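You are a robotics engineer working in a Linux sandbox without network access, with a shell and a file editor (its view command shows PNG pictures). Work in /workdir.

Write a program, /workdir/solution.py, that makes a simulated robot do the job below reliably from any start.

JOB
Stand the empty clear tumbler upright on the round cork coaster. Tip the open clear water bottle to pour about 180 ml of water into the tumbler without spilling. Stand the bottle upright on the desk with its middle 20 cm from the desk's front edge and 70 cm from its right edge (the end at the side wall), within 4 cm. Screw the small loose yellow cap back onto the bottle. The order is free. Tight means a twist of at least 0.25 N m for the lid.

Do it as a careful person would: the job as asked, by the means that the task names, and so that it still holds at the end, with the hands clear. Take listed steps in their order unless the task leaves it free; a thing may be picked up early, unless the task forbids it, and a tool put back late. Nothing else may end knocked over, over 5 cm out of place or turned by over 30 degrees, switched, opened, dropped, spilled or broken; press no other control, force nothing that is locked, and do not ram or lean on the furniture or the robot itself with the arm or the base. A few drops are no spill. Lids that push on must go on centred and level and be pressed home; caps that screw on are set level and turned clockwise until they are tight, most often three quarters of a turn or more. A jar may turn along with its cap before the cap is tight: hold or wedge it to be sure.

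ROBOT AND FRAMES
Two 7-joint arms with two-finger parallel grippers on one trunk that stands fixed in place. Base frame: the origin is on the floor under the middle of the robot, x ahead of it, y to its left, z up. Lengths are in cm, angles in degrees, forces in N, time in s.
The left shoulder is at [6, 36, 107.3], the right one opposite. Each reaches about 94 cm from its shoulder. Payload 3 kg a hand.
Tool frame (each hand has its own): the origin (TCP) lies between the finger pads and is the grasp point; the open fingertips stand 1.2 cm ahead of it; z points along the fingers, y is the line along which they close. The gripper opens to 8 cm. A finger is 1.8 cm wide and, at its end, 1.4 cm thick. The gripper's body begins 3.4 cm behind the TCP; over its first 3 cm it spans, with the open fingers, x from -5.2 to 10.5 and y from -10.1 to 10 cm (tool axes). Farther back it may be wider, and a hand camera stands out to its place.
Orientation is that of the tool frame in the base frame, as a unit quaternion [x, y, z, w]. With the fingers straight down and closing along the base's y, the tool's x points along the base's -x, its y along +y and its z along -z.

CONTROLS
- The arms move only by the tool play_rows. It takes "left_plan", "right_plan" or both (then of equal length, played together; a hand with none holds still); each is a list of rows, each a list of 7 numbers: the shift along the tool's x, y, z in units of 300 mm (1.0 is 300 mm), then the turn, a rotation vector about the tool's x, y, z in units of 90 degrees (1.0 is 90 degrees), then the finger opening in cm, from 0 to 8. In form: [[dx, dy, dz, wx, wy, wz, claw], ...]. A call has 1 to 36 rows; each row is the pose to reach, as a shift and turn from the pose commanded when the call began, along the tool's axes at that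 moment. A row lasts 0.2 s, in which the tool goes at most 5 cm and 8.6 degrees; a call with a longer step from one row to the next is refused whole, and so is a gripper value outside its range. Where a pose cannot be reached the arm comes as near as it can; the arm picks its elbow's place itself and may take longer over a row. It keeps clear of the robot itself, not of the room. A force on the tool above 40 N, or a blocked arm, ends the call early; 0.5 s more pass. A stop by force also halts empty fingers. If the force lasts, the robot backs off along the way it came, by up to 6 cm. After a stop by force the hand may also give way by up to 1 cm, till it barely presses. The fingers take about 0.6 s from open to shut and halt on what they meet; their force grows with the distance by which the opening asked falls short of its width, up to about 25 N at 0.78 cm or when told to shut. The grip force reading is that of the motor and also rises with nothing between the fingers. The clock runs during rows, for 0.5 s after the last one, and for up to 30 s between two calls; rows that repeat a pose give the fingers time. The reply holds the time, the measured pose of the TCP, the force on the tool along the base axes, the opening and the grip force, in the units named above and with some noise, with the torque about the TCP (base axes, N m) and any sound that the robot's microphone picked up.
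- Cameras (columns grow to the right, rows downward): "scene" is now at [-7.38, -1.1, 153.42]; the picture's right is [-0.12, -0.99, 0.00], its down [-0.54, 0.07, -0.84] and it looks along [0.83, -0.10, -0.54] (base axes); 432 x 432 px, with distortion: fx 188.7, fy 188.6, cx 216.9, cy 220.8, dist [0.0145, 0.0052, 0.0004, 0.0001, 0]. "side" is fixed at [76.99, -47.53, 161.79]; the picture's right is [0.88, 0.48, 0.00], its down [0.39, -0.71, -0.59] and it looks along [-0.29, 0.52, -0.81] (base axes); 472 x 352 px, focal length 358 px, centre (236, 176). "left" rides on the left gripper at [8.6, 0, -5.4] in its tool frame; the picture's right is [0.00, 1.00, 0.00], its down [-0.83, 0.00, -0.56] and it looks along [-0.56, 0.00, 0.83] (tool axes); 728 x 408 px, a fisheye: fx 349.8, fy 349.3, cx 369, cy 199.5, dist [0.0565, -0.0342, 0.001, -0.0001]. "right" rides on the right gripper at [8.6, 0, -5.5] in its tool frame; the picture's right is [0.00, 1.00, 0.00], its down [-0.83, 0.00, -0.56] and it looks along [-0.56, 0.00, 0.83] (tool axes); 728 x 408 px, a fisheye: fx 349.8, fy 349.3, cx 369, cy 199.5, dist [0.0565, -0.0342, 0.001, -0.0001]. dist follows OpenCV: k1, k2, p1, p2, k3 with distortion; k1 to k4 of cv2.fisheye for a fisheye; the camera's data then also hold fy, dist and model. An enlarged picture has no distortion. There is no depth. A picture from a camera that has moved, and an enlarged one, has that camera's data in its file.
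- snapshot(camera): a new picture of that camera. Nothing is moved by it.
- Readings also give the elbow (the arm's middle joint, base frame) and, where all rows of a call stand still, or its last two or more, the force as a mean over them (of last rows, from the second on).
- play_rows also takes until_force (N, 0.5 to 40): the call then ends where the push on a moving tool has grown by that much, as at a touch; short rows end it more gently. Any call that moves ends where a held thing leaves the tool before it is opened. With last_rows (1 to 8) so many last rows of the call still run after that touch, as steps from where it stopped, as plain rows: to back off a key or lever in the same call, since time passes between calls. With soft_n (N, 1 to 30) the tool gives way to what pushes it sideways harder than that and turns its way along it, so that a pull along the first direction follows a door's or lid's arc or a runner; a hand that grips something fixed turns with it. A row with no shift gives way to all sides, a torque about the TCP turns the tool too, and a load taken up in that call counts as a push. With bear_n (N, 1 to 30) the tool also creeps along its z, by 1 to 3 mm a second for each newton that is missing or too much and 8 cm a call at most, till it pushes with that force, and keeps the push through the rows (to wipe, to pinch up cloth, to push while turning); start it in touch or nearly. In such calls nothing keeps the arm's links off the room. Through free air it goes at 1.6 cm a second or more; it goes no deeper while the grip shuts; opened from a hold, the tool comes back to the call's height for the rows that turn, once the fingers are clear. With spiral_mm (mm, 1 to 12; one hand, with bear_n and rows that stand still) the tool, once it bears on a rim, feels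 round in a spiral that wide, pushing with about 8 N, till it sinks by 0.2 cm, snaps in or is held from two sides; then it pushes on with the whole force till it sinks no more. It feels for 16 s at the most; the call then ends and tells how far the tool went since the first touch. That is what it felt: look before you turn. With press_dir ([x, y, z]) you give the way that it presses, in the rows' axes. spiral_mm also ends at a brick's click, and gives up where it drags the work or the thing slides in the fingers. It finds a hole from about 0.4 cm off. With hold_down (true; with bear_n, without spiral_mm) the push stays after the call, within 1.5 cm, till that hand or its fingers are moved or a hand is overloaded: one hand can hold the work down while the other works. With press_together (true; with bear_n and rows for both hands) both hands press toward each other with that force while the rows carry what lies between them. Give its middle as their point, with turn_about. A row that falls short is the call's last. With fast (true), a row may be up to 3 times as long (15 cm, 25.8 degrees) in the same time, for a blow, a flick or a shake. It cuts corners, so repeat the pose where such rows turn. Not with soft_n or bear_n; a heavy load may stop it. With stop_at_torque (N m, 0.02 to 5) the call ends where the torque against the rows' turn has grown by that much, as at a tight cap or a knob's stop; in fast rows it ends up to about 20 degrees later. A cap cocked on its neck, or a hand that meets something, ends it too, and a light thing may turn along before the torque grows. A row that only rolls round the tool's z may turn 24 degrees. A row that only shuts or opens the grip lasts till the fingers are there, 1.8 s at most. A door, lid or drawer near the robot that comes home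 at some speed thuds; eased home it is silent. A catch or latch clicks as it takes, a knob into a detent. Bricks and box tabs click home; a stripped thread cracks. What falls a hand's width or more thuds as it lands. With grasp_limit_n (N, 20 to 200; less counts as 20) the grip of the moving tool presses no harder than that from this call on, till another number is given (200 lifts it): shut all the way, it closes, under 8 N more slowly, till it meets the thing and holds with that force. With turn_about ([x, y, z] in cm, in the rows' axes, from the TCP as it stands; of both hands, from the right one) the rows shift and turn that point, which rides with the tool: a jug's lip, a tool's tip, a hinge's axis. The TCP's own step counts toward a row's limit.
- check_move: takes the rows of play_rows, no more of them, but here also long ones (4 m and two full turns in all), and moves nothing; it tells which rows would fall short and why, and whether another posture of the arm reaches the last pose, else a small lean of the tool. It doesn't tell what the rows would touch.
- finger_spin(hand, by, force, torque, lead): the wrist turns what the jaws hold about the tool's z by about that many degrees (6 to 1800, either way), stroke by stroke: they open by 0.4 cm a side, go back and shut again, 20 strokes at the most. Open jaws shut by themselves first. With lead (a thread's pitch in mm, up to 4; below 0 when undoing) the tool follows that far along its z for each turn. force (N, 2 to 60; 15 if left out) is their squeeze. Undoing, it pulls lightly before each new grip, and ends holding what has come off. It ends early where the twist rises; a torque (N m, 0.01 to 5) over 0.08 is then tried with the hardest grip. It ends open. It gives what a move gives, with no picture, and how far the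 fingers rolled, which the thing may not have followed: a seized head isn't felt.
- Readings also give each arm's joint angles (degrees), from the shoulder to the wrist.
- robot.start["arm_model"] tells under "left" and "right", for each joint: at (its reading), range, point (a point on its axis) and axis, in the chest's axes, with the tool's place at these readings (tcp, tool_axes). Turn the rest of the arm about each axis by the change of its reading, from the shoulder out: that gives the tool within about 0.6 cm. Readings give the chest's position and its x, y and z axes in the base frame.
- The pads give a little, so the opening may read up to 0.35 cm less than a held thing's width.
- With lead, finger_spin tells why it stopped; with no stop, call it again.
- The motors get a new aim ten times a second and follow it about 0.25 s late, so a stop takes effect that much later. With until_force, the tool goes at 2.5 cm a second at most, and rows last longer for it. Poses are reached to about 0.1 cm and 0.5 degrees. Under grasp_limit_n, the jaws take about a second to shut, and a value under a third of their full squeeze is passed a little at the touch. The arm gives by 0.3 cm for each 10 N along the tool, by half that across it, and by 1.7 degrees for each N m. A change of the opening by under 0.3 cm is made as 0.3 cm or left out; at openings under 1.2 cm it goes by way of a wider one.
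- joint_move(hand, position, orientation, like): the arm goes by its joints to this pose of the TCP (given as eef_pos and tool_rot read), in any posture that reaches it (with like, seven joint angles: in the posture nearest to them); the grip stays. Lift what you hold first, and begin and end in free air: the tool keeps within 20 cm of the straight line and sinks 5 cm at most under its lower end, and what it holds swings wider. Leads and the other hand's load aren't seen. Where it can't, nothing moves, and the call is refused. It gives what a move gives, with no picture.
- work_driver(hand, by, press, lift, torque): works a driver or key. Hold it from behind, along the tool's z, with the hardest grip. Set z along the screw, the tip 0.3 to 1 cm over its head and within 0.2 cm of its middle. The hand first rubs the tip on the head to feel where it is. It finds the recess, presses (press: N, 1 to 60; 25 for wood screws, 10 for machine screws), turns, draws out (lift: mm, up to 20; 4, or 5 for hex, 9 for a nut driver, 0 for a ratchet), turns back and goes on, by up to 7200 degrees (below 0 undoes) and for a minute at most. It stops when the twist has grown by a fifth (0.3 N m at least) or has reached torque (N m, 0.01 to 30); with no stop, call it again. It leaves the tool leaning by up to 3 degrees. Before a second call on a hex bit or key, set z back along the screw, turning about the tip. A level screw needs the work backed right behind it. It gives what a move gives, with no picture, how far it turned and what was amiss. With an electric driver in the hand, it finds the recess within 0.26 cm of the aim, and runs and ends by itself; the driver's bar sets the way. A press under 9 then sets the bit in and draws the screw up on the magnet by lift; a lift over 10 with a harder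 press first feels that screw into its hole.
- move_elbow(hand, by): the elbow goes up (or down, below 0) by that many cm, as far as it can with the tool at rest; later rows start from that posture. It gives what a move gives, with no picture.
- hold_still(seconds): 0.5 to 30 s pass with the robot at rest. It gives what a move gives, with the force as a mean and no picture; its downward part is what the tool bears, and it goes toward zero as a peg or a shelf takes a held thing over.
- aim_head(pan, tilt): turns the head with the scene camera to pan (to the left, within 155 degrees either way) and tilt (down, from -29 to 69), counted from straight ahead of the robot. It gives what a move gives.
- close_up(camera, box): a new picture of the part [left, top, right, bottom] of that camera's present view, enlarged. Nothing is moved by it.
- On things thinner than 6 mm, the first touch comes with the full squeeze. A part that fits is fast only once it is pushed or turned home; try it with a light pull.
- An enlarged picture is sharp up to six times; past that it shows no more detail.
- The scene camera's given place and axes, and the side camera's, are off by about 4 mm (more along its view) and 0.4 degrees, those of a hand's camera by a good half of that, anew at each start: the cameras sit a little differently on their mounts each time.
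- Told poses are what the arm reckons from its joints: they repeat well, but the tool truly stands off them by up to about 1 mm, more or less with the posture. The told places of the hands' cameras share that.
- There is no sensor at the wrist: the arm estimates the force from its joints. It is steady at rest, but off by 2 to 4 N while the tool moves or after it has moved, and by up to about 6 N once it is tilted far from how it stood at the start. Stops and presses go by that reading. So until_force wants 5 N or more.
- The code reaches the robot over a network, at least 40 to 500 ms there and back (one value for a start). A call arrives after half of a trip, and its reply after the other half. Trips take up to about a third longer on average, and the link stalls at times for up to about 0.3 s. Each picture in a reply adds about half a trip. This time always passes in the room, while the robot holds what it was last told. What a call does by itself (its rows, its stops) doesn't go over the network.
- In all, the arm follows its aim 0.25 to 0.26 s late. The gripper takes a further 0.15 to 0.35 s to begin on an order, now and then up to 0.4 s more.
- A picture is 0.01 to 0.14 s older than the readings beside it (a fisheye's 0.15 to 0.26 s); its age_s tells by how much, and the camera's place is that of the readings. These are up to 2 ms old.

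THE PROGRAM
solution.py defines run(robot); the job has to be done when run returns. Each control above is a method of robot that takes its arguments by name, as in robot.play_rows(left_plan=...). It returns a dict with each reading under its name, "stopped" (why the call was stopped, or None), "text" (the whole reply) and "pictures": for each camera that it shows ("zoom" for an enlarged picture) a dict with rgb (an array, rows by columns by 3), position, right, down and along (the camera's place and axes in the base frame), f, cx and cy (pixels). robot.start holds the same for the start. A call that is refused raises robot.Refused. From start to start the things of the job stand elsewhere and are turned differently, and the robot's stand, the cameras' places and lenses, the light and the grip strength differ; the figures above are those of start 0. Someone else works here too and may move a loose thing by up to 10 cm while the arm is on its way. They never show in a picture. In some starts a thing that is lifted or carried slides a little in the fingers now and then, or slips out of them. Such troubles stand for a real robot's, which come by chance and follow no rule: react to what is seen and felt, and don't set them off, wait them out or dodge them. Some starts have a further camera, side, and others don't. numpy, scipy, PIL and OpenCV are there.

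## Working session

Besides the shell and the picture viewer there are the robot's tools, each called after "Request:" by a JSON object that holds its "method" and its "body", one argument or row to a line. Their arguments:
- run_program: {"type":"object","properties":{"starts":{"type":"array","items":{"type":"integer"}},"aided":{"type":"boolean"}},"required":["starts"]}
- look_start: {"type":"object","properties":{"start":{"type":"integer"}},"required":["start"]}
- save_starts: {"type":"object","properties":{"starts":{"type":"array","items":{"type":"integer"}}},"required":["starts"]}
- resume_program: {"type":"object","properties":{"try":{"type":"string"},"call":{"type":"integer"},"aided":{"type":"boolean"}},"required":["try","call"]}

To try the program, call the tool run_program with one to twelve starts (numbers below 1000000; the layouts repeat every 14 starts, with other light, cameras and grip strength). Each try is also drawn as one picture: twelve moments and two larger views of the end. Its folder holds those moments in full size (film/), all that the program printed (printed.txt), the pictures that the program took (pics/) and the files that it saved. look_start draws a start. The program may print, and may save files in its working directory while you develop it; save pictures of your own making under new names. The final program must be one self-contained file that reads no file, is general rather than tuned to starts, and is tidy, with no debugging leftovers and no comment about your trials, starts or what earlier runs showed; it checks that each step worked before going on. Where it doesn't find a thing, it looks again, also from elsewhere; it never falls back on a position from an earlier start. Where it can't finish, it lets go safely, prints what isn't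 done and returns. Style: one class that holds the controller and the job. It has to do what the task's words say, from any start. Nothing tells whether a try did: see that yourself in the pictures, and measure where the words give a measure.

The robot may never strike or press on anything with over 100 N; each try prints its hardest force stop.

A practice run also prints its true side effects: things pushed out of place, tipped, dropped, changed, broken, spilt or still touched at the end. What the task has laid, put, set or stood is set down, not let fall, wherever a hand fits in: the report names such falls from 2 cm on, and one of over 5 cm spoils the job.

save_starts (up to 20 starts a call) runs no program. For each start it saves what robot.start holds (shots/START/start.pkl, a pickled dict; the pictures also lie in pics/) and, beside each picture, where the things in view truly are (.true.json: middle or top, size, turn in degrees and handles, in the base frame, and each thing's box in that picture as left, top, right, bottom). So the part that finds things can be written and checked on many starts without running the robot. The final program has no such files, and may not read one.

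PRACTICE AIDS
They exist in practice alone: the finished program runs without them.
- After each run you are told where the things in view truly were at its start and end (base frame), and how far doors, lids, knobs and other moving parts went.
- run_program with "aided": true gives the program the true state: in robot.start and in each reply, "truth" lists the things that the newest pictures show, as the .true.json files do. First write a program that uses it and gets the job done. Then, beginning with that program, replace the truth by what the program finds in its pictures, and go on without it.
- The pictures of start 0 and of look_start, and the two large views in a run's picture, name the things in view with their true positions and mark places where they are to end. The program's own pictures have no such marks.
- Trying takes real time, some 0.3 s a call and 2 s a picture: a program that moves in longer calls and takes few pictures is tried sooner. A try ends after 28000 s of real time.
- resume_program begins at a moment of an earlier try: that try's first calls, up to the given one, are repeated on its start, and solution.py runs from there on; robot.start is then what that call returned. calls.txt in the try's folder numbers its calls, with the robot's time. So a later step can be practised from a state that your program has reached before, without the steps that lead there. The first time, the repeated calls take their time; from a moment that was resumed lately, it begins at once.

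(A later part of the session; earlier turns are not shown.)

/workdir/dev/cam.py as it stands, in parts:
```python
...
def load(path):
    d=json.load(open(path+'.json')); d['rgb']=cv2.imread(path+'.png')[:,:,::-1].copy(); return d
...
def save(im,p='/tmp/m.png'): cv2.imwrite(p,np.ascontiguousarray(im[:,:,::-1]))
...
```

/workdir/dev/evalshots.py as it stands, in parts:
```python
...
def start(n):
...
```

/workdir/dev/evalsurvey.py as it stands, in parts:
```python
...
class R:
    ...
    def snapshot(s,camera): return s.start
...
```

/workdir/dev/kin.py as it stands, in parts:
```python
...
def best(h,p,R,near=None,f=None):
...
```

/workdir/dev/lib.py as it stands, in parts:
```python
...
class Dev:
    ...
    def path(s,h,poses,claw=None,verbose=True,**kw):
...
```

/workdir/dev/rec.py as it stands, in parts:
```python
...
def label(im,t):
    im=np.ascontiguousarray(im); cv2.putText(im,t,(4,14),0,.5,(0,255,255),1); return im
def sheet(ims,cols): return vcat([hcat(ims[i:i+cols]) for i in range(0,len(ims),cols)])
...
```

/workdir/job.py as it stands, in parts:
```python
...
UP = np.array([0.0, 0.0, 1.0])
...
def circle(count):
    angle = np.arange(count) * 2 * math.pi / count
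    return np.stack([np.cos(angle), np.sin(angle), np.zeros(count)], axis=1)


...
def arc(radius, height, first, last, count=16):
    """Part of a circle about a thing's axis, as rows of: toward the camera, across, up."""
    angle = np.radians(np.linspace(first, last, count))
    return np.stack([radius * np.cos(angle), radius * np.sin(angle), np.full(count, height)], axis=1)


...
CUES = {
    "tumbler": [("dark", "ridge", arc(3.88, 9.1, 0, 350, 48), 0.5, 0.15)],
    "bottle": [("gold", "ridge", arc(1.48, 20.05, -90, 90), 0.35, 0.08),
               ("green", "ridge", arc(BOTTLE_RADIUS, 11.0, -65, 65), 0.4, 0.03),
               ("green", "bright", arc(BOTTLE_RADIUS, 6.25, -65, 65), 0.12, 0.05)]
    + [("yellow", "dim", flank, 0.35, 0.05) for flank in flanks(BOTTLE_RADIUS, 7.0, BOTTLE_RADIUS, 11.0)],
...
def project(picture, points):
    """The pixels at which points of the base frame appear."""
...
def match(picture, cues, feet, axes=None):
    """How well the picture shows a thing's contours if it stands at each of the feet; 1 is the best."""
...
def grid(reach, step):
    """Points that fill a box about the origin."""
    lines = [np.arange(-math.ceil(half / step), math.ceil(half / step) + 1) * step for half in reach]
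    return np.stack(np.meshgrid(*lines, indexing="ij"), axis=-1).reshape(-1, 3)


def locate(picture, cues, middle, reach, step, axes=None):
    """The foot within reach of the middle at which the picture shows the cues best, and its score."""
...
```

View /tmp/m.png

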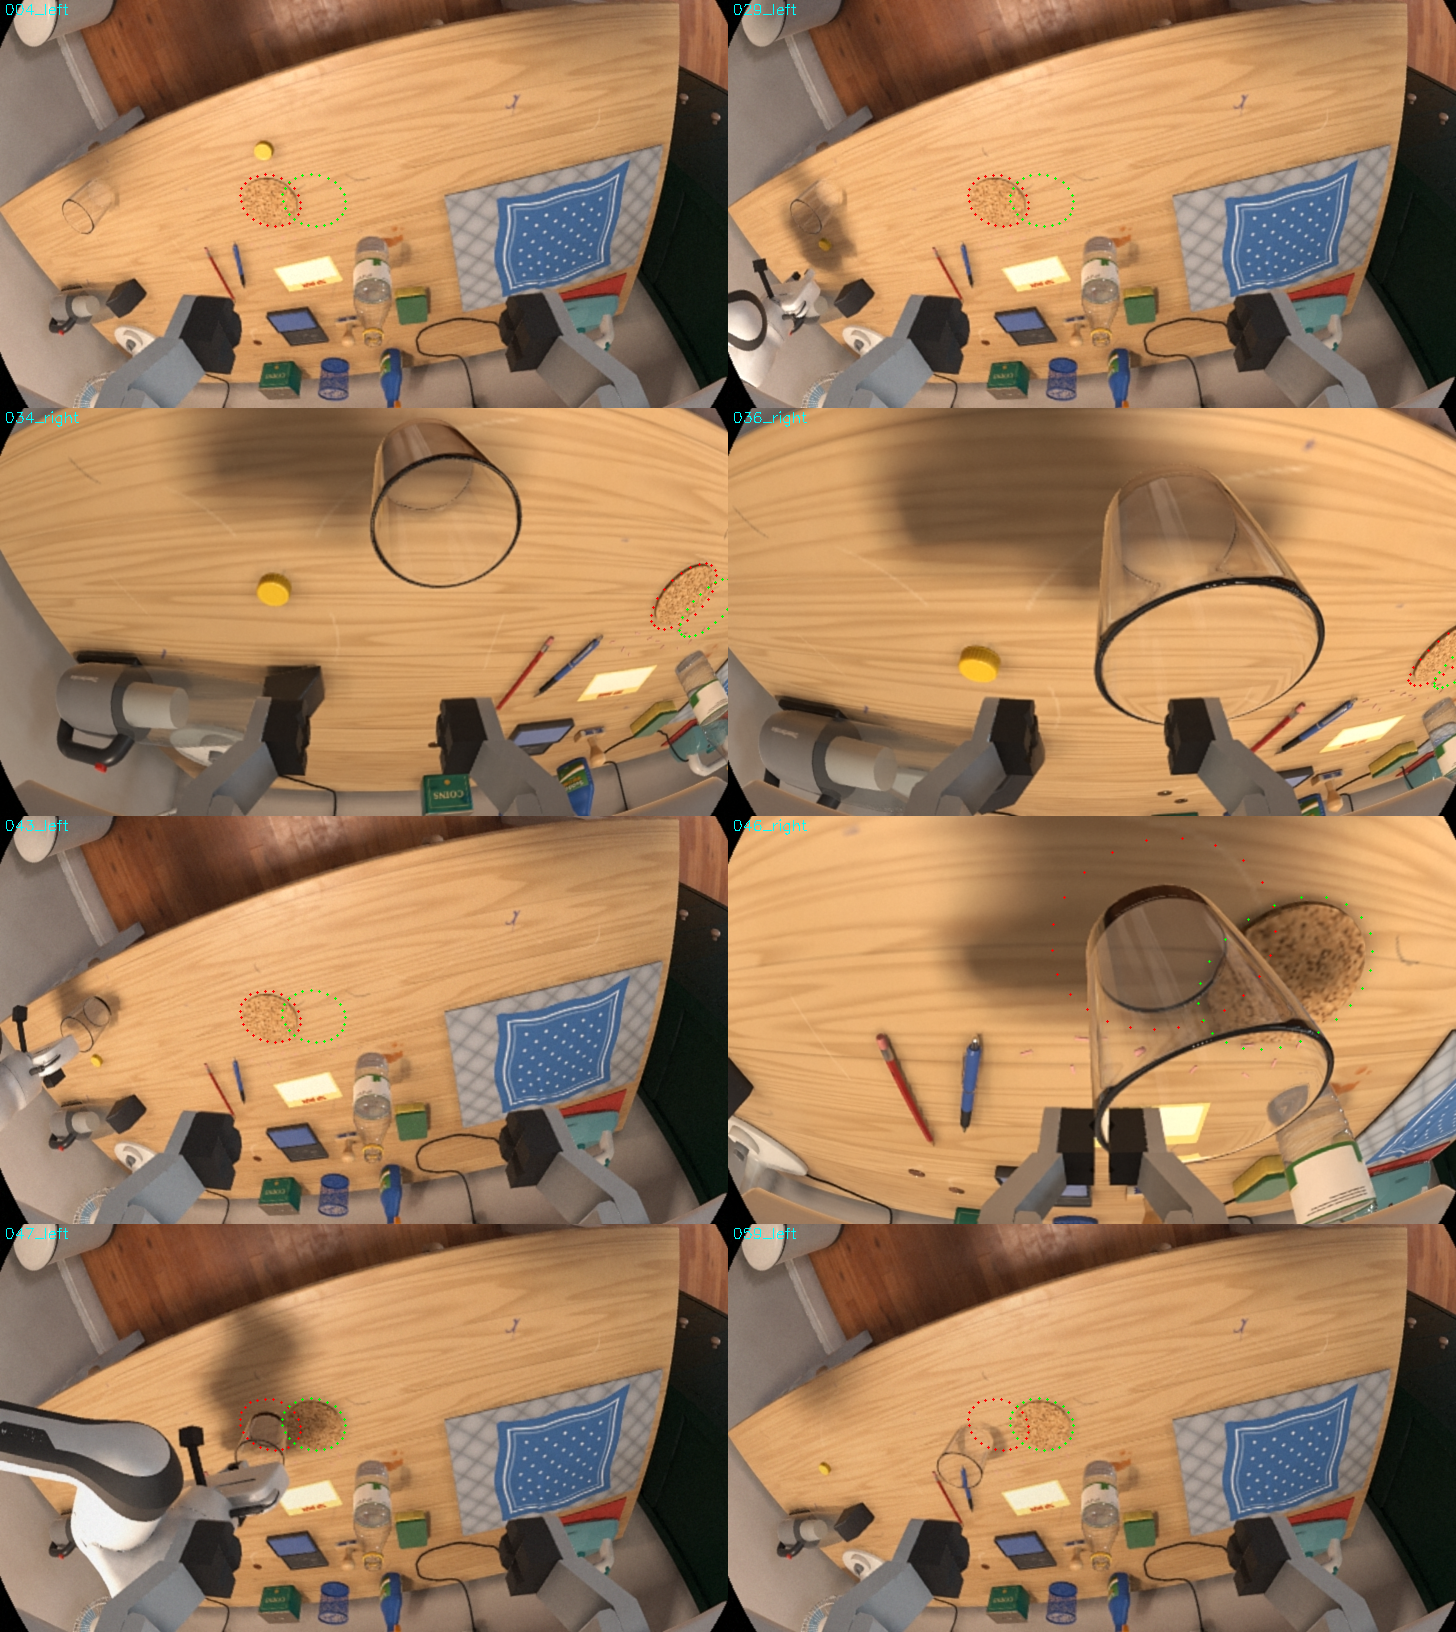

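```bash
cd /workdir && cat > /tmp/v.py <<'EOF'
import sys; sys.path.insert(0,'/workdir/dev')
from rec import *
import cam, job
from job import *
st=pickle.load(open('/workdir/shots/0/start.pkl','rb'))
def frame(p): return np.array([p['right'],p['down'],p['along']]).T
def tool(p,h):
    s=st['pictures'][h]; R0=Rotation.from_quat(st[h+'_tool_rot']).as_matrix()
    C=R0.T@frame(s); c=R0.T@(np.array(s['position'])-st[h+'_eef_pos'])
    R=frame(p)@np.linalg.inv(C); return np.array(p['position'])-R@c,R
ims=[]
for n,m in (('036_right',(66.3,-29.2,75)),('043_left',(66.3,-29.2,77)),('046_right',(78.8,6.2,77)),('047_left',(78.8,6.2,77))):
    p=cam.load('/workdir/runs/035_start1017/pics/'+n); p['position']=np.array(p['position'])
    f,s=locate(p,CUES['tumbler'],np.array(m,float),(4,4,4),.2)
    t,R=tool(p,n[4:]); print(n,f,s,'tcp',t,'z',R[:,2])
    im=p['rgb'].copy(); c=project(p,f+UP*4).astype(int)
    k=3 if 'left' in n else 1.2
    big=cv2.resize(im,None,fx=k,fy=k,interpolation=cv2.INTER_CUBIC)
    for z,r in ((0,3.5),(9.1,3.88)):
        for q in (project(p,f+UP*z+r*circle(24))*k).astype(int): cv2.circle(big,tuple(map(int,q)),1,(0,255,255),-1)
    x,y=(c*k).astype(int); x=np.clip(x,250,big.shape[1]-250); y=np.clip(y,240,big.shape[0]-240)
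    ims.append(label(big[y-240:y+240,x-250:x+250].copy(),n))
save(sheet(ims,2))
EOF
python /tmp/v.py; ls runs/035_start1017/film
```

```text
036_right [ 66.12 -29.2   75.05] 0.7186796 tcp [ 66.25 -33.14  86.76] z [ 0.18 -0.   -0.98]
043_left [ 65.78 -27.15  77.45] 0.3584057 tcp [ 57.94  30.15 119.98] z [ 0. -0. -1.]
046_right [79.73  7.4  74.4 ] 0.3092213 tcp [78.84  2.65 85.7 ] z [ 0.18  0.   -0.98]
047_left [78.12  7.25 76.73] 0.25244832 tcp [ 57.95  30.15 119.96] z [ 0. -0. -1.]
00_0s.png
01_15s.png
02_28s.png
03_43s.png
04_53s.png
05_65s.png
06_79s.png
07_89s.png
08_102s.png
09_114s.png
10_127s.png
11_135s.png
```

View /tmp/m.png

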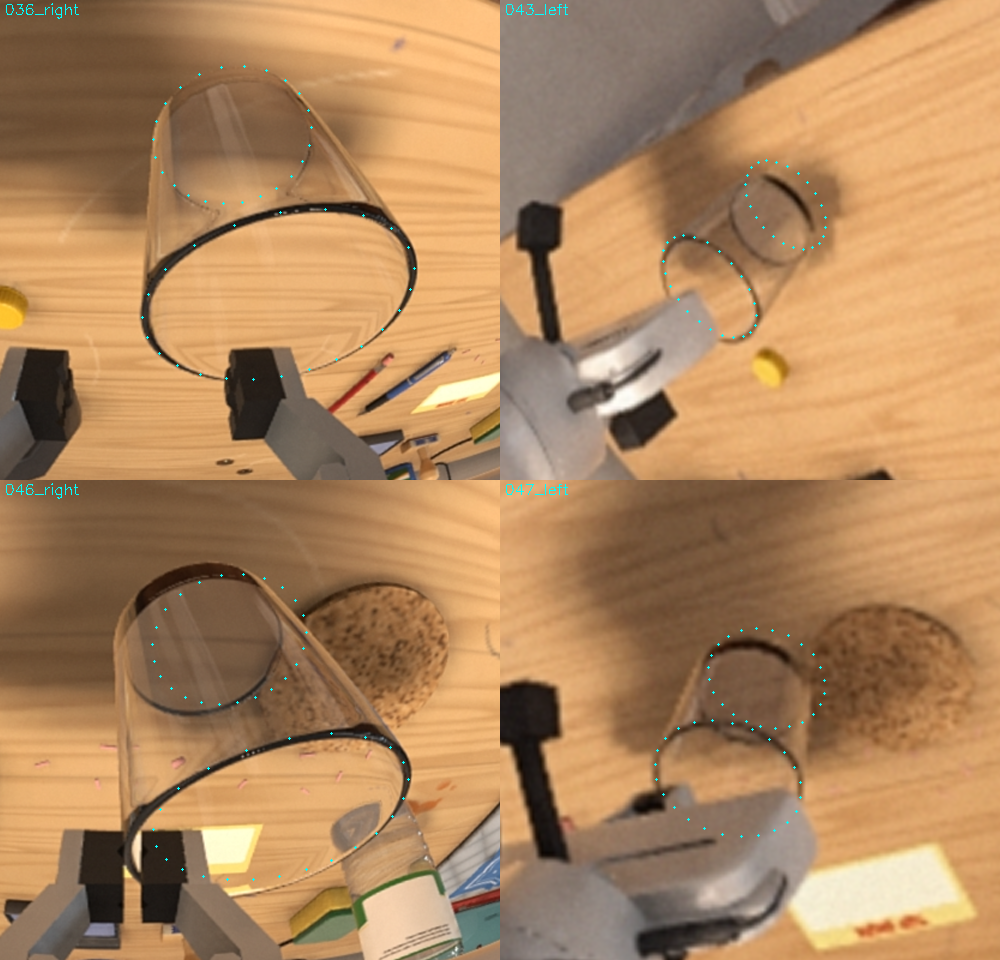

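```bash
cd /workdir && cat > dev/heldtumbler.py <<'EOF'
import sys,os; sys.path.insert(0,'/workdir/dev')
from rec import *
import cam, job
from job import *
st=pickle.load(open('/workdir/shots/0/start.pkl','rb'))
def frame(p): return np.array([p['right'],p['down'],p['along']]).T
def tool(p,h):
    s=st['pictures'][h]; R0=Rotation.from_quat(st[h+'_tool_rot']).as_matrix()
    C=R0.T@frame(s); c=R0.T@(np.array(s['position'])-st[h+'_eef_pos'])
    R=frame(p)@np.linalg.inv(C); return np.array(p['position'])-R@c,R
def fit(p):
    t,R=tool(p,'right'); y=R[:,1]; x=np.cross(y,UP); best=None
    cue=[("dark","ridge",arc(3.88,0,0,350,48),0.35,0.15)]
    for side in (-1,1):
      for a in np.arange(-4,20,2.):
        for b in np.arange(-12,13,3.):
            Q=Rotation.from_rotvec(x*a*-side+y*b,degrees=True).as_matrix(); axes=(Q@np.array([x,y,UP]).T).T
            mids=t+axes[1]*side*3.82+grid((1.5,.3,2.5),.15)@np.array([x,y,UP])+UP*.5
            s=match(p,cue,mids,axes); i=s.argmax()
            if best is None or s[i]>best[0]: best=(s[i],side,a,b,mids[i],axes)
    s,side,a,b,mid,axes=best
    return s,side,a,b,mid,axes,t,R
if __name__=='__main__':
  ims=[]
  for f in sys.argv[1:]:
    p=cam.load(f); p['position']=np.array(p['position'])
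    s,side,a,b,mid,axes,t,R=fit(p); foot=mid-9.1*axes[2]; pinch=mid-axes[1]*side*3.82
    low=(foot+3.5*circle(36)@axes)[:,2].min()
    print(f[5:],f'score {s:.2f} tilt {a} {b} tcp z {t[2]:.1f} pitch {np.degrees(np.arccos(-R[2,2])):.0f} rim at pinch - tcp {pinch[2]-t[2]:.2f} foot',foot,f'lowest {low-75:.2f}')
    im=p['rgb'].copy()
    for z,r in ((0,3.5),(9.1,3.88)):
        for q in project(p,foot+axes[2]*z+r*circle(24)@axes).astype(int): cv2.circle(im,tuple(map(int,q)),1,(0,255,255),-1)
    ims.append(label(im,f[5:]))
  save(sheet(ims,2))
EOF
for d in runs/035_start10*; do echo $d $(ls $d/pics | grep png | grep -v ^000 | head -14 | tr '\n' ' '); done
```

```text
runs/035_start1014 004_left.png 007_right.png 011_right.png 014_right.png 031_left.png 033_right.png 034_left.png 039_right.png 041_right.png 048_left.png 050_right.png 056_right.png 059_right.png 065_left.png
runs/035_start1015 005_left.png 007_right.png 011_right.png 014_right.png 027_left.png 031_right.png 033_right.png 040_left.png 043_right.png 049_right.png 052_right.png 058_left.png 061_left.png 066_right.png
runs/035_start1016 004_left.png 007_right.png 011_right.png 014_right.png 029_left.png 033_right.png 036_right.png 042_left.png 045_right.png 051_right.png 054_right.png 060_left.png 063_left.png 068_right.png
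runs/035_start1017 004_left.png 007_right.png 011_right.png 014_right.png 029_left.png 034_right.png 036_right.png 043_left.png 046_right.png 047_left.png 059_left.png 061_right.png 062_left.png 065_left.png
runs/035_start1018 004_left.png 007_right.png 011_right.png 014_right.png 030_left.png 034_right.png 036_right.png 043_left.png 046_right.png 052_right.png 055_right.png 061_left.png 064_left.png 069_right.png
runs/035_start1019 004_left.png 007_right.png 008_left.png 013_right.png 015_right.png 022_left.png 025_right.png 031_right.png 034_right.png 040_left.png 043_left.png 048_right.png 064_left.png 066_right.png
runs/035_start1020 004_left.png 007_right.png 011_right.png 014_right.png 030_left.png 034_right.png 036_right.png 043_left.png 045_right.png 051_right.png 054_right.png 060_left.png 063_left.png 068_right.png
runs/035_start1021 004_left.png 007_right.png 011_right.png 014_right.png 030_left.png 032_right.png 033_left.png 038_right.png 040_right.png 044_right.png 048_right.png 051_right.png 057_left.png 060_right.png
```

```bash
cd /workdir && python dev/heldtumbler.py runs/035_start1017/pics/046_right runs/035_start1015/pics/043_right runs/035_start1016/pics/045_right runs/035_start1018/pics/046_right runs/035_start1019/pics/025_right runs/035_start1020/pics/045_right
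```

```text
035_start1017/pics/046_right score 0.35 tilt 4.0 0.0 tcp z 85.7 pitch 10 rim at pinch - tcp -1.00 foot [78.83  5.83 75.36] lowest 0.13
035_start1015/pics/043_right score 0.36 tilt 2.0 0.0 tcp z 85.7 pitch 1 rim at pinch - tcp 2.15 foot [69.11 -6.76 78.58] lowest 3.45
035_start1016/pics/045_right score 0.45 tilt 6.0 9.0 tcp z 85.6 pitch 1 rim at pinch - tcp 1.40 foot [75.01  8.83 77.63] lowest 1.97
035_start1018/pics/046_right score 0.33 tilt 4.0 0.0 tcp z 85.7 pitch 10 rim at pinch - tcp 1.55 foot [60.47 18.77 77.84] lowest 2.58
035_start1019/pics/025_right score 0.38 tilt 6.0 9.0 tcp z 85.5 pitch nan rim at pinch - tcp 1.85 foot [73.52  4.78 78.05] lowest 2.39
035_start1020/pics/045_right score 0.41 tilt 4.0 0.0 tcp z 85.6 pitch 0 rim at pinch - tcp 2.30 foot [66.22 -3.32 78.55] lowest 3.30/workdir/dev/heldtumbler.py:29: RuntimeWarning: invalid value encountered in arccos
  print(f[5:],f'score {s:.2f} tilt {a} {b} tcp z {t[2]:.1f} pitch {np.degrees(np.arccos(-R[2,2])):.0f} rim at pinch - tcp {pinch[2]-t[2]:.2f} foot',foot,f'lowest {low-75:.2f}')
```

View /tmp/m.png

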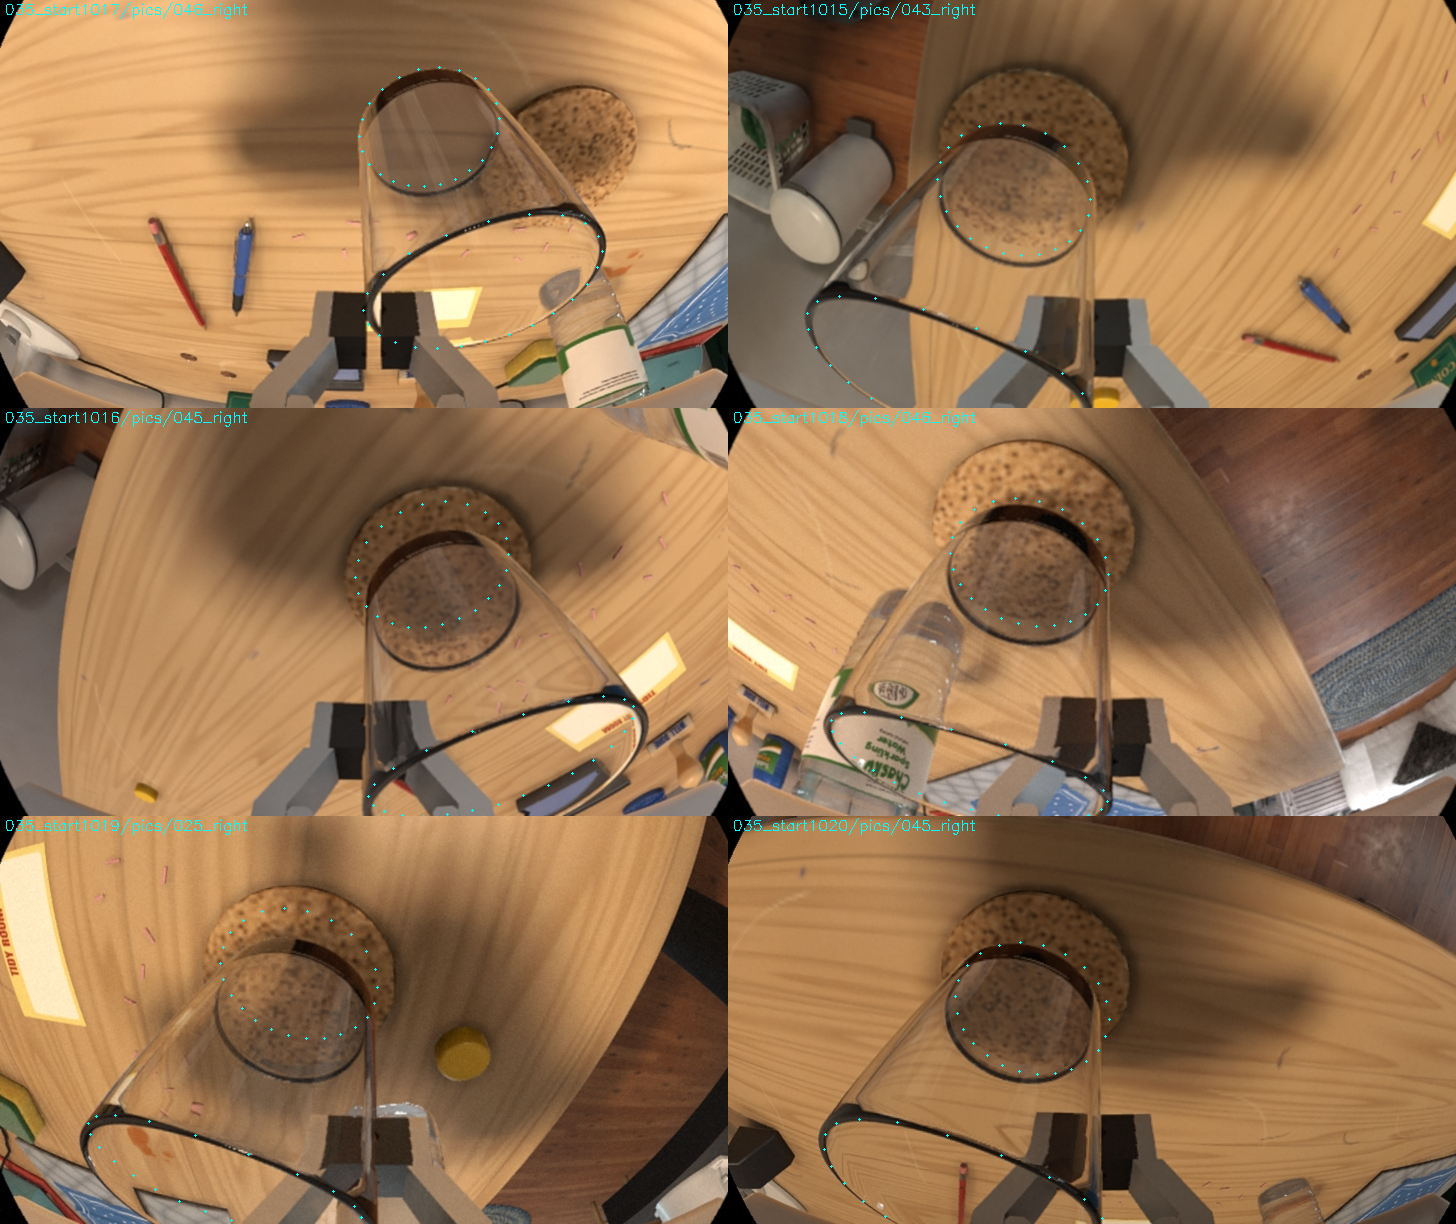

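```bash
cd /workdir; cat runs/035_start1019/calls.txt | head -75 | tr '\n' ';' | cut -c1-2500; cat > /tmp/v.py <<'EOF'
import sys; sys.path.insert(0,'/workdir/dev')
from rec import *
import cam, job
ims=[]
for n in '040_left 043_left 048_right 064_left 066_right'.split():
    p=cam.load('/workdir/runs/035_start1019/pics/'+n); ims.append(label(p['rgb'].copy(),n))
ims.append(cv2.resize(cv2.imread('/workdir/runs/035_start1019/film.png')[:600,:,::-1],(728,341)))
save(sheet(ims,2))
EOF
python /tmp/v.py; ls runs/035_start1019/pics | grep png | tr '\n' ' '
```

```text
1 1.7 s play_rows;2 3.2 s play_rows;3 4.9 s play_rows;4 5.1 s snapshot;5 7.0 s play_rows;6 7.2 s snapshot;7 11.0 s snapshot;8 15.2 s play_rows;9 17.3 s play_rows;10 17.4 s snapshot;11 21.9 s play_rows;12 22.1 s snapshot;13 23.4 s play_rows;14 26.5 s play_rows;15 28.6 s play_rows;16 30.4 s play_rows;17 30.6 s snapshot;18 35.2 s play_rows;19 35.4 s snapshot;20 38.3 s play_rows;21 40.4 s play_rows;22 41.9 s play_rows;23 43.2 s play_rows;24 43.5 s snapshot;25 48.2 s play_rows;26 48.4 s snapshot;27 50.1 s play_rows;28 54.0 s joint_move;29 56.6 s play_rows;30 58.2 s play_rows;31 58.4 s snapshot;32 65.1 s play_rows;33 65.3 s snapshot;34 66.6 s play_rows;35 68.8 s play_rows;36 70.9 s play_rows;37 71.1 s snapshot;38 75.2 s play_rows;39 77.9 s play_rows;40 80.2 s play_rows;41 84.0 s play_rows;42 85.2 s play_rows;43 86.4 s play_rows;44 88.3 s play_rows;45 90.2 s play_rows;46 91.9 s play_rows;47 94.3 s play_rows;48 95.9 s play_rows;49 96.1 s snapshot;50 98.7 s play_rows;51 98.8 s snapshot;52 104.1 s play_rows;53 106.2 s play_rows;54 106.3 s snapshot;55 110.1 s play_rows;56 110.3 s snapshot;57 111.5 s play_rows;58 114.0 s play_rows;59 116.0 s play_rows;60 117.3 s play_rows;61 124.0 s play_rows;62 126.3 s play_rows;63 128.4 s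 play_rows;64 129.7 s play_rows;65 131.0 s play_rows;66 134.2 s play_rows;67 134.4 s snapshot;68 137.0 s play_rows;69 138.7 s play_rows;70 138.9 s snapshot;71 145.4 s play_rows;72 145.6 s snapshot;73 146.9 s play_rows;74 149.2 s play_rows;75 151.3 s play_rows;
000_left.png 000_right.png 000_scene.png 000_side.png 004_left.png 007_right.png 008_left.png 013_right.png 015_right.png 022_left.png 025_right.png 031_right.png 034_right.png 040_left.png 043_left.png 048_right.png 064_left.png 066_right.png 070_right.png 073_right.png 087_right.png 091_left.png 093_left.png 098_right.png 105_right.png 106_zoom.png 108_zoom.png 110_zoom.png 112_zoom.png 114_zoom.png 117_zoom.png 119_zoom.png 121_zoom.png 123_zoom.png 125_zoom.png 127_zoom.png 130_zoom.png 132_zoom.png 134_zoom.png 136_zoom.png 138_zoom.png 140_zoom.png 142_zoom.png 145_zoom.png 147_zoom.png 149_zoom.png 151_zoom.png 153_zoom.png 155_zoom.png 157_zoom.png 160_zoom.png 162_zoom.png 164_zoom.png 167_zoom.png 181_right.png 184_right.png 189_right.png 194_zoom.png 196_zoom.png 199_zoom.png 206_zoom.png 212_right.png 214_right.png 227_left.png 235_right.png 239_left.png 241_right.png 
```

View /tmp/m.png

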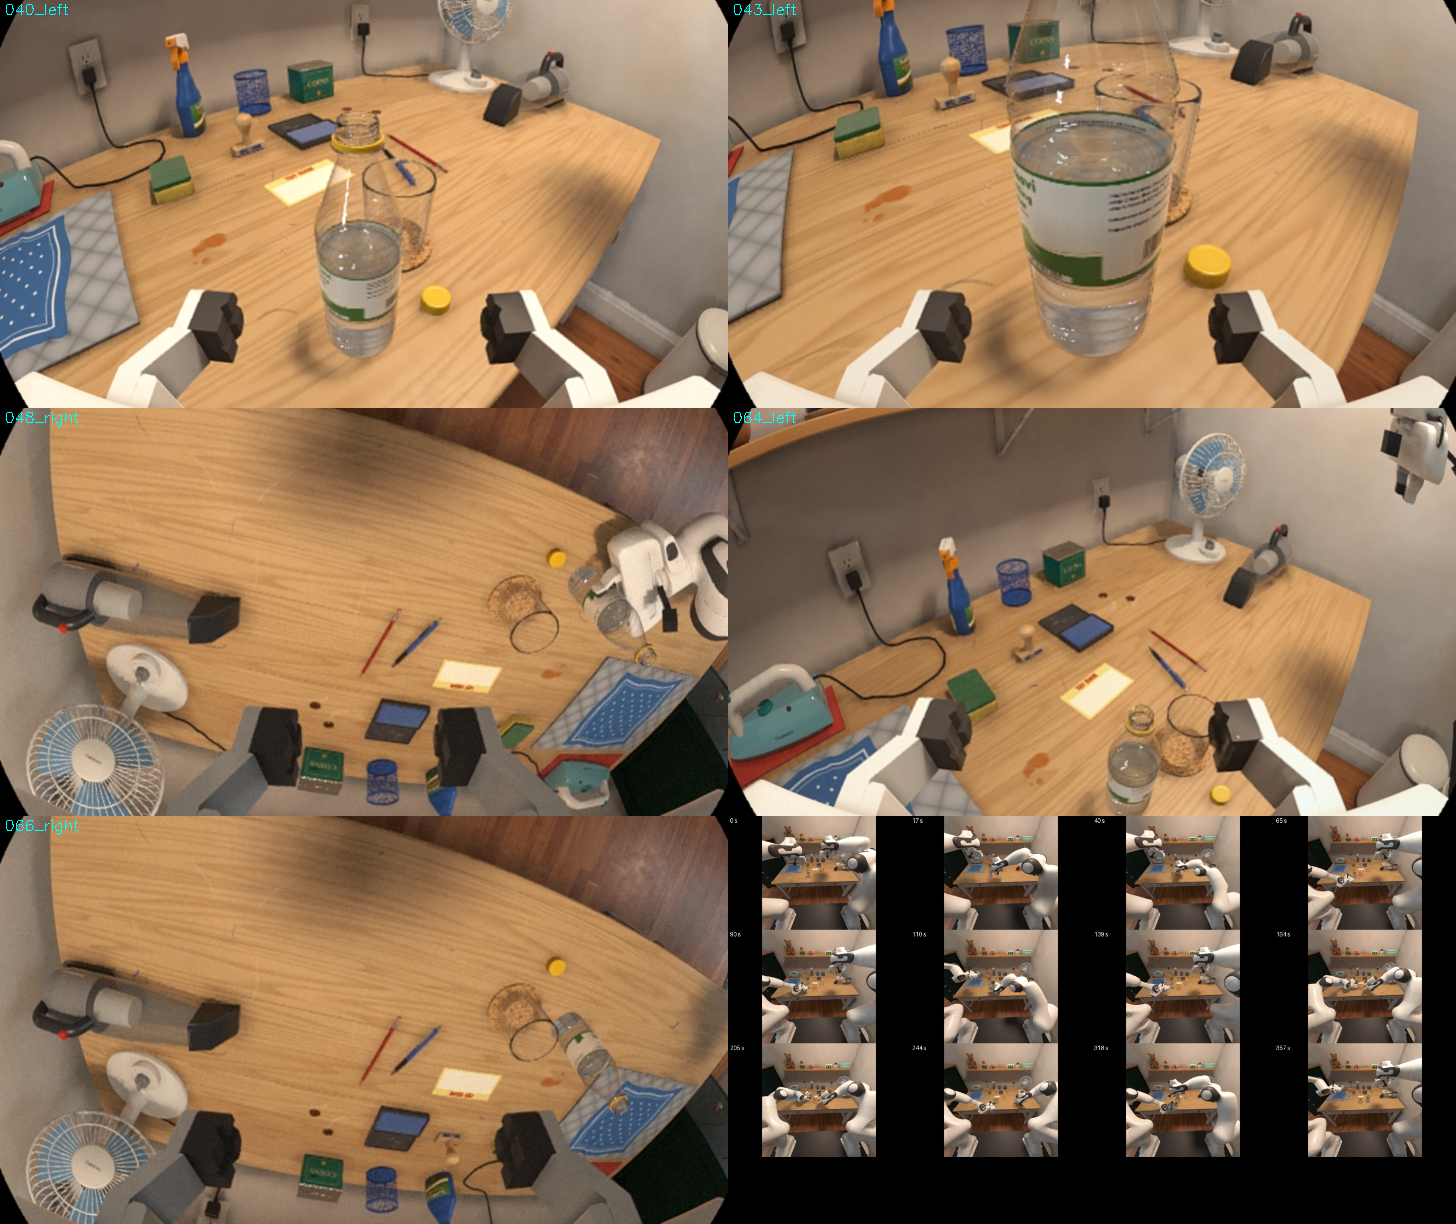

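```bash
cd /workdir && cat > solution.py <<'EOF'
def run(robot):
    s = robot.start
    print({k: s[k] for k in s if k.startswith('left_') and 'joint' not in k}, s['stopped'])
    for c in ('left', 'right'):
        r = robot.snapshot(camera=c)
        print([t for t in r['truth'] if 'bottle' in t['name'] and 'water' in t['name']])
EOF
```

```text
(no output)
```

Request:
{"method": "resume_program", "body": {
  "try": "035_start1019",
  "call": 40,
  "aided": true
}}

```text
start 1019: the program ran to its end; ended at 81 s after 2 calls; force stops 1, the hardest at 40 N; side effects: bottle is still touched; picture: runs/036_start1019/film.png
truly, at the start (base frame, cm): tumbler middle [57.3, 1.0, 79.6], turned 33.0 degrees; coaster top [73.7, 6.4, 75.6], turned 89.0 degrees; water bottle middle [66.3, 17.3, 85.6], turned 166.0 degrees; desk top [95.5, 3.0, 75.0], turned -90.0 degrees; pen middle [87.0, -7.7, 75.5], turned -20.0 degrees
truly, at the end (base frame, cm): tumbler middle [73.4, 6.1, 80.2], turned 125.0 degrees; coaster top [73.7, 6.4, 75.6], turned 89.0 degrees; water bottle middle [76.2, 18.7, 85.7], turned 165.0 degrees; desk top [95.5, 3.0, 75.0], turned -90.0 degrees; coaster middle [73.7, 6.4, 75.3], turned 89.0 degrees; lid middle [64.0, 9.3, 75.6], turned -90.0 degrees; index card middle [93.0, 6.0, 75.0], its own corners [[88.9, 12.1, 75.0], [89.5, -0.6, 75.0], [97.1, -0.2, 75.0], [96.5, 12.5, 75.0]], 100% lying open; pen middle [87.0, -7.7, 75.5], turned -20.0 degrees; pencil middle [89.0, -13.7, 75.4], turned -8.0 degrees; desk left drawer middle [75.5, 40.7, 63.3], slid to 0.0 (shut 0.0, open 38.0); sponge middle [107.0, 25.0, 76.6]; rubber stamp middle [110.0, 9.3, 78.9], turned -90.0 degrees; ink pad middle [110.0, -3.7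, 75.8], turned -90.0 degrees; desk right drawer middle [75.5, -34.8, 63.3], slid to 0.0 (shut 0.0, open 38.0)
truly, parts that move: desk left drawer slides from 0 (shut) to 380 (open) mm: 0 at the start, 0 to 0 on the way, 0 at the end; desk right drawer slides from 0 (shut) to 380 (open) mm: 0 at the start, 0 to 0 on the way, 0 at the end
{'left_eef_pos': [76.37, 18.62, 86.59], 'left_tool_rot': [0.669, -0.226, 0.671, 0.226], 'left_wrist_force': [-5.2, 2.0, 3.1], 'left_wrist_torque': [0.18, 0.32, 0.16], 'left_opening': 6.07, 'left_finger_force': 35.3, 'left_elbow': [33.79, 49.41, 118.08]} stopped in row 8 (left hand): the force on the tool passed its limit at 40 N (the readings are from after the stop); the commanded pose is now the measured one
[{'name': 'water bottle', 'centre': [76.2, 18.7, 85.7], 'size': [6.4, 6.4, 21.3], 'yaw': 165.0, 'tilt': 0, 'foot_top_z': [75.0, 96.3]}]
[{'name': 'water bottle', 'centre': [76.2, 18.7, 85.7], 'size': [6.4, 6.4, 21.3], 'yaw': 165.0, 'tilt': 0, 'foot_top_z': [75.0, 96.3]}]
```

Request:
{"method": "resume_program", "body": {
  "try": "035_start1019",
  "call": 39,
  "aided": true
}}

```text
start 1019: the program ran to its end; ended at 79 s after 2 calls; force stops 0; side effects: bottle is still touched; picture: runs/037_start1019/film.png
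truly, at the start (base frame, cm): tumbler middle [57.3, 1.0, 79.6], turned 33.0 degrees; coaster top [73.7, 6.4, 75.6], turned 89.0 degrees; water bottle middle [66.3, 17.3, 85.6], turned 166.0 degrees; desk top [95.5, 3.0, 75.0], turned -90.0 degrees; pen middle [87.0, -7.7, 75.5], turned -20.0 degrees
truly, at the end (base frame, cm): tumbler middle [73.4, 6.1, 80.2], turned 125.0 degrees; coaster top [73.7, 6.4, 75.6], turned 89.0 degrees; water bottle middle [66.1, 17.2, 85.7], turned 162.0 degrees; desk top [95.5, 3.0, 75.0], turned -90.0 degrees; lid middle [64.0, 9.3, 75.6], turned -90.0 degrees; coaster middle [73.7, 6.4, 75.3], turned 89.0 degrees; pen middle [87.0, -7.7, 75.5], turned -20.0 degrees; pencil middle [89.0, -13.7, 75.4], turned -8.0 degrees; index card middle [93.0, 6.0, 75.0], its own corners [[88.9, 12.1, 75.0], [89.5, -0.6, 75.0], [97.1, -0.2, 75.0], [96.5, 12.5, 75.0]], 100% lying open; desk left drawer middle [75.5, 40.7, 63.3], slid to 0.0 (shut 0.0, open 38.0); sponge middle [107.0, 25.0, 76.6]; desk right drawer middle [75.5, -34.8, 63.3], slid to 0.0 (shut 0.0, open 38.0)
truly, parts that move: desk left drawer slides from 0 (shut) to 380 (open) mm: 0 at the start, 0 to 0 on the way, 0 at the end; desk right drawer slides from 0 (shut) to 380 (open) mm: 0 at the start, 0 to 0 on the way, 0 at the end
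{'left_eef_pos': [66.36, 17.17, 86.62], 'left_tool_rot': [0.664, -0.243, 0.664, 0.243], 'left_wrist_force': [-6.3, 1.5, 4.6], 'left_wrist_torque': [-0.07, 0.0, -0.04], 'left_opening': 6.14, 'left_finger_force': 35.3, 'left_elbow': [30.59, 52.41, 121.08]} None
[{'name': 'water bottle', 'centre': [66.1, 17.2, 85.7], 'size': [6.4, 6.4, 21.3], 'yaw': 162.0, 'tilt': 0, 'foot_top_z': [75.0, 96.3]}]
[{'name': 'water bottle', 'centre': [66.1, 17.2, 85.7], 'size': [6.4, 6.4, 21.3], 'yaw': 162.0, 'tilt': 0, 'foot_top_z': [75.0, 96.3]}]
```

```bash
cd /workdir && cat > solution.py <<'EOF'
def run(robot):
    s = robot.start
    print({k: s[k] for k in s if k.startswith('right_') and 'joint' not in k}, s['stopped'])
    for c in ('left', 'right'):
        r = robot.snapshot(camera=c)
        print([t for t in r['truth'] if t['name'] in ('tumbler', 'coaster')])
EOF
```

```text
(no output)
```

Request:
{"method": "resume_program", "body": {
  "try": "035_start1017",
  "call": 32,
  "aided": true
}}

```text
start 1017: the program ran to its end; ended at 68 s after 2 calls; force stops 0; side effects: tumbler is still touched; picture: runs/038_start1017/film.png
truly, at the start (base frame, cm): tumbler middle [66.3, -29.2, 79.6], turned -139.0 degrees; coaster top [78.8, 6.2, 75.6], turned 80.0 degrees; water bottle middle [94.0, 20.8, 85.6], turned 61.0 degrees; desk top [100.5, 3.0, 75.0], turned -90.0 degrees
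truly, at the end (base frame, cm): tumbler middle [66.5, -29.6, 80.0], turned -139.0 degrees; coaster top [78.8, 6.2, 75.6], turned 80.0 degrees; water bottle middle [94.0, 20.8, 85.6], turned 61.0 degrees; desk top [100.5, 3.0, 75.0], turned -90.0 degrees; lid middle [77.9, -42.0, 75.6], turned -90.0 degrees; desk right drawer middle [80.5, -34.8, 63.3], slid to 0.0 (shut 0.0, open 38.0); pencil middle [94.0, -13.4, 75.4], turned -8.0 degrees; pen middle [92.0, -7.4, 75.5], turned -20.0 degrees; hand vacuum middle [93.0, -57.9, 82.6], turned -90.0 degrees; coaster middle [78.8, 6.2, 75.3], turned 80.0 degrees; hand vacuum power button middle [93.0, -65.9, 90.2], slid to -0.0 (shut 0.0, open 0.2)
truly, parts that move: desk left drawer slides from 0 (shut) to 380 (open) mm: 0 at the start, 0 to 0 on the way, 0 at the end; desk right drawer slides from 0 (shut) to 380 (open) mm: 0 at the start, 0 to 0 on the way, 0 at the end; hand vacuum power button slides from 0 (shut) to 2 (open) mm: -0 at the start, -0 to -0 on the way, -0 at the end; desk fan speed dial turns from 0 (shut) to 120 (open) degrees: 0 at the start, 0 to 0 on the way, 0 at the end; desk fan vanes turns from 0 (shut) to 180 (open) degrees: 0 at the start, 0 to 0 on the way, 0 at the end
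{'right_eef_pos': [66.4, -32.89, 85.64], 'right_tool_rot': [-0.002, 0.996, 0.0, 0.089], 'right_wrist_force': [-1.8, 0.7, -0.2], 'right_wrist_torque': [-0.3, -0.26, -0.08], 'right_opening': 0.85, 'right_finger_force': 0.0, 'right_elbow': [26.8, -36.71, 132.5]} None
[{'name': 'tumbler', 'centre': [66.5, -29.7, 80.0], 'size': [8.0, 7.8, 9.2], 'yaw': -138.0, 'tilt': 6, 'foot_top_z': [74.8, 85.1]}, {'name': 'coaster', 'top': [78.8, 6.2, 75.6], 'size': [8.0, 8.0], 'yaw': 80.0}, {'name': 'coaster', 'centre': [78.8, 6.2, 75.3], 'size': [10.0, 10.0, 0.6], 'yaw': 80.0, 'tilt': 0, 'foot_top_z': [75.0, 75.6]}]
[{'name': 'tumbler', 'centre': [66.5, -29.6, 79.9], 'size': [8.0, 7.8, 9.2], 'yaw': -139.0, 'tilt': 5, 'foot_top_z': [74.8, 85.0]}, {'name': 'coaster', 'top': [78.8, 6.2, 75.6], 'size': [8.0, 8.0], 'yaw': 80.0}, {'name': 'coaster', 'centre': [78.8, 6.2, 75.3], 'size': [10.0, 10.0, 0.6], 'yaw': 80.0, 'tilt': 0, 'foot_top_z': [75.0, 75.6]}]
```

```bash
cd /workdir; ls runs/037_start1019/pics runs/036_start1019/pics | grep png | tr '\n' ' '
```

```text
054_left.png 055_right.png 053_left.png 054_right.png 
```

Request:
{"method": "resume_program", "body": {
  "try": "035_start1019",
  "call": 38,
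  "aided": true
}}

```text
start 1019: the program ran to its end; ended at 76 s after 2 calls; force stops 0; side effects: bottle is still touched; picture: runs/039_start1019/film.png
truly, at the start (base frame, cm): tumbler middle [57.3, 1.0, 79.6], turned 33.0 degrees; coaster top [73.7, 6.4, 75.6], turned 89.0 degrees; water bottle middle [66.3, 17.3, 85.6], turned 166.0 degrees; desk top [95.5, 3.0, 75.0], turned -90.0 degrees; pen middle [87.0, -7.7, 75.5], turned -20.0 degrees
truly, at the end (base frame, cm): tumbler middle [73.4, 6.1, 80.2], turned 125.0 degrees; coaster top [73.7, 6.4, 75.6], turned 89.0 degrees; water bottle middle [66.3, 17.3, 85.7], turned 166.0 degrees; desk top [95.5, 3.0, 75.0], turned -90.0 degrees; lid middle [64.0, 9.3, 75.6], turned -90.0 degrees; coaster middle [73.7, 6.4, 75.3], turned 89.0 degrees; pen middle [87.0, -7.7, 75.5], turned -20.0 degrees; pencil middle [89.0, -13.7, 75.4], turned -8.0 degrees; index card middle [93.0, 6.0, 75.0], its own corners [[88.9, 12.1, 75.0], [89.5, -0.6, 75.0], [97.1, -0.2, 75.0], [96.5, 12.5, 75.0]], 100% lying open; desk left drawer middle [75.5, 40.7, 63.3], slid to 0.0 (shut 0.0, open 38.0); sponge middle [107.0, 25.0, 76.6]; desk right drawer middle [75.5, -34.8, 63.3], slid to 0.0 (shut 0.0, open 38.0); rubber stamp middle [110.0, 9.3, 78.9], turned -90.0 degrees
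truly, parts that move: desk left drawer slides from 0 (shut) to 380 (open) mm: 0 at the start, 0 to 0 on the way, 0 at the end; desk right drawer slides from 0 (shut) to 380 (open) mm: 0 at the start, 0 to 0 on the way, 0 at the end
{'right_eef_pos': [65.57, -3.52, 91.2], 'right_tool_rot': [-0.399, 0.85, 0.143, 0.312], 'right_wrist_force': [-0.6, -2.4, -0.1], 'right_wrist_torque': [0.26, -0.18, 0.32], 'right_opening': 4.03, 'right_finger_force': 0.1, 'right_elbow': [29.4, -33.99, 130.0]} None
[{'name': 'tumbler', 'centre': [73.4, 6.1, 80.2], 'size': [8.0, 7.8, 9.2], 'yaw': 125.0, 'tilt': 0, 'foot_top_z': [75.6, 84.8]}, {'name': 'coaster', 'top': [73.7, 6.4, 75.6], 'size': [8.0, 8.0], 'yaw': 89.0}, {'name': 'coaster', 'centre': [73.7, 6.4, 75.3], 'size': [10.0, 10.0, 0.6], 'yaw': 89.0, 'tilt': 0, 'foot_top_z': [75.0, 75.6]}]
[{'name': 'tumbler', 'centre': [73.4, 6.1, 80.2], 'size': [8.0, 7.8, 9.2], 'yaw': 125.0, 'tilt': 0, 'foot_top_z': [75.6, 84.8]}, {'name': 'coaster', 'top': [73.7, 6.4, 75.6], 'size': [8.0, 8.0], 'yaw': 89.0}, {'name': 'coaster', 'centre': [73.7, 6.4, 75.3], 'size': [10.0, 10.0, 0.6], 'yaw': 89.0, 'tilt': 0, 'foot_top_z': [75.0, 75.6]}]
```

```bash
cd /workdir && cat > /tmp/v.py <<'EOF'
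import sys; sys.path.insert(0,'/workdir/dev')
from rec import *
import cam, job
ims=[]
for r in ('039','037','036'):
  for f in sorted(glob.glob(f'/workdir/runs/{r}_start1019/pics/*.png')):
    p=cam.load(f[:-4]); ims.append(label(p['rgb'].copy(),r+' '+f[-13:]))
save(sheet(ims,2))
EOF
python /tmp/v.py
```

```text
(no output)
```

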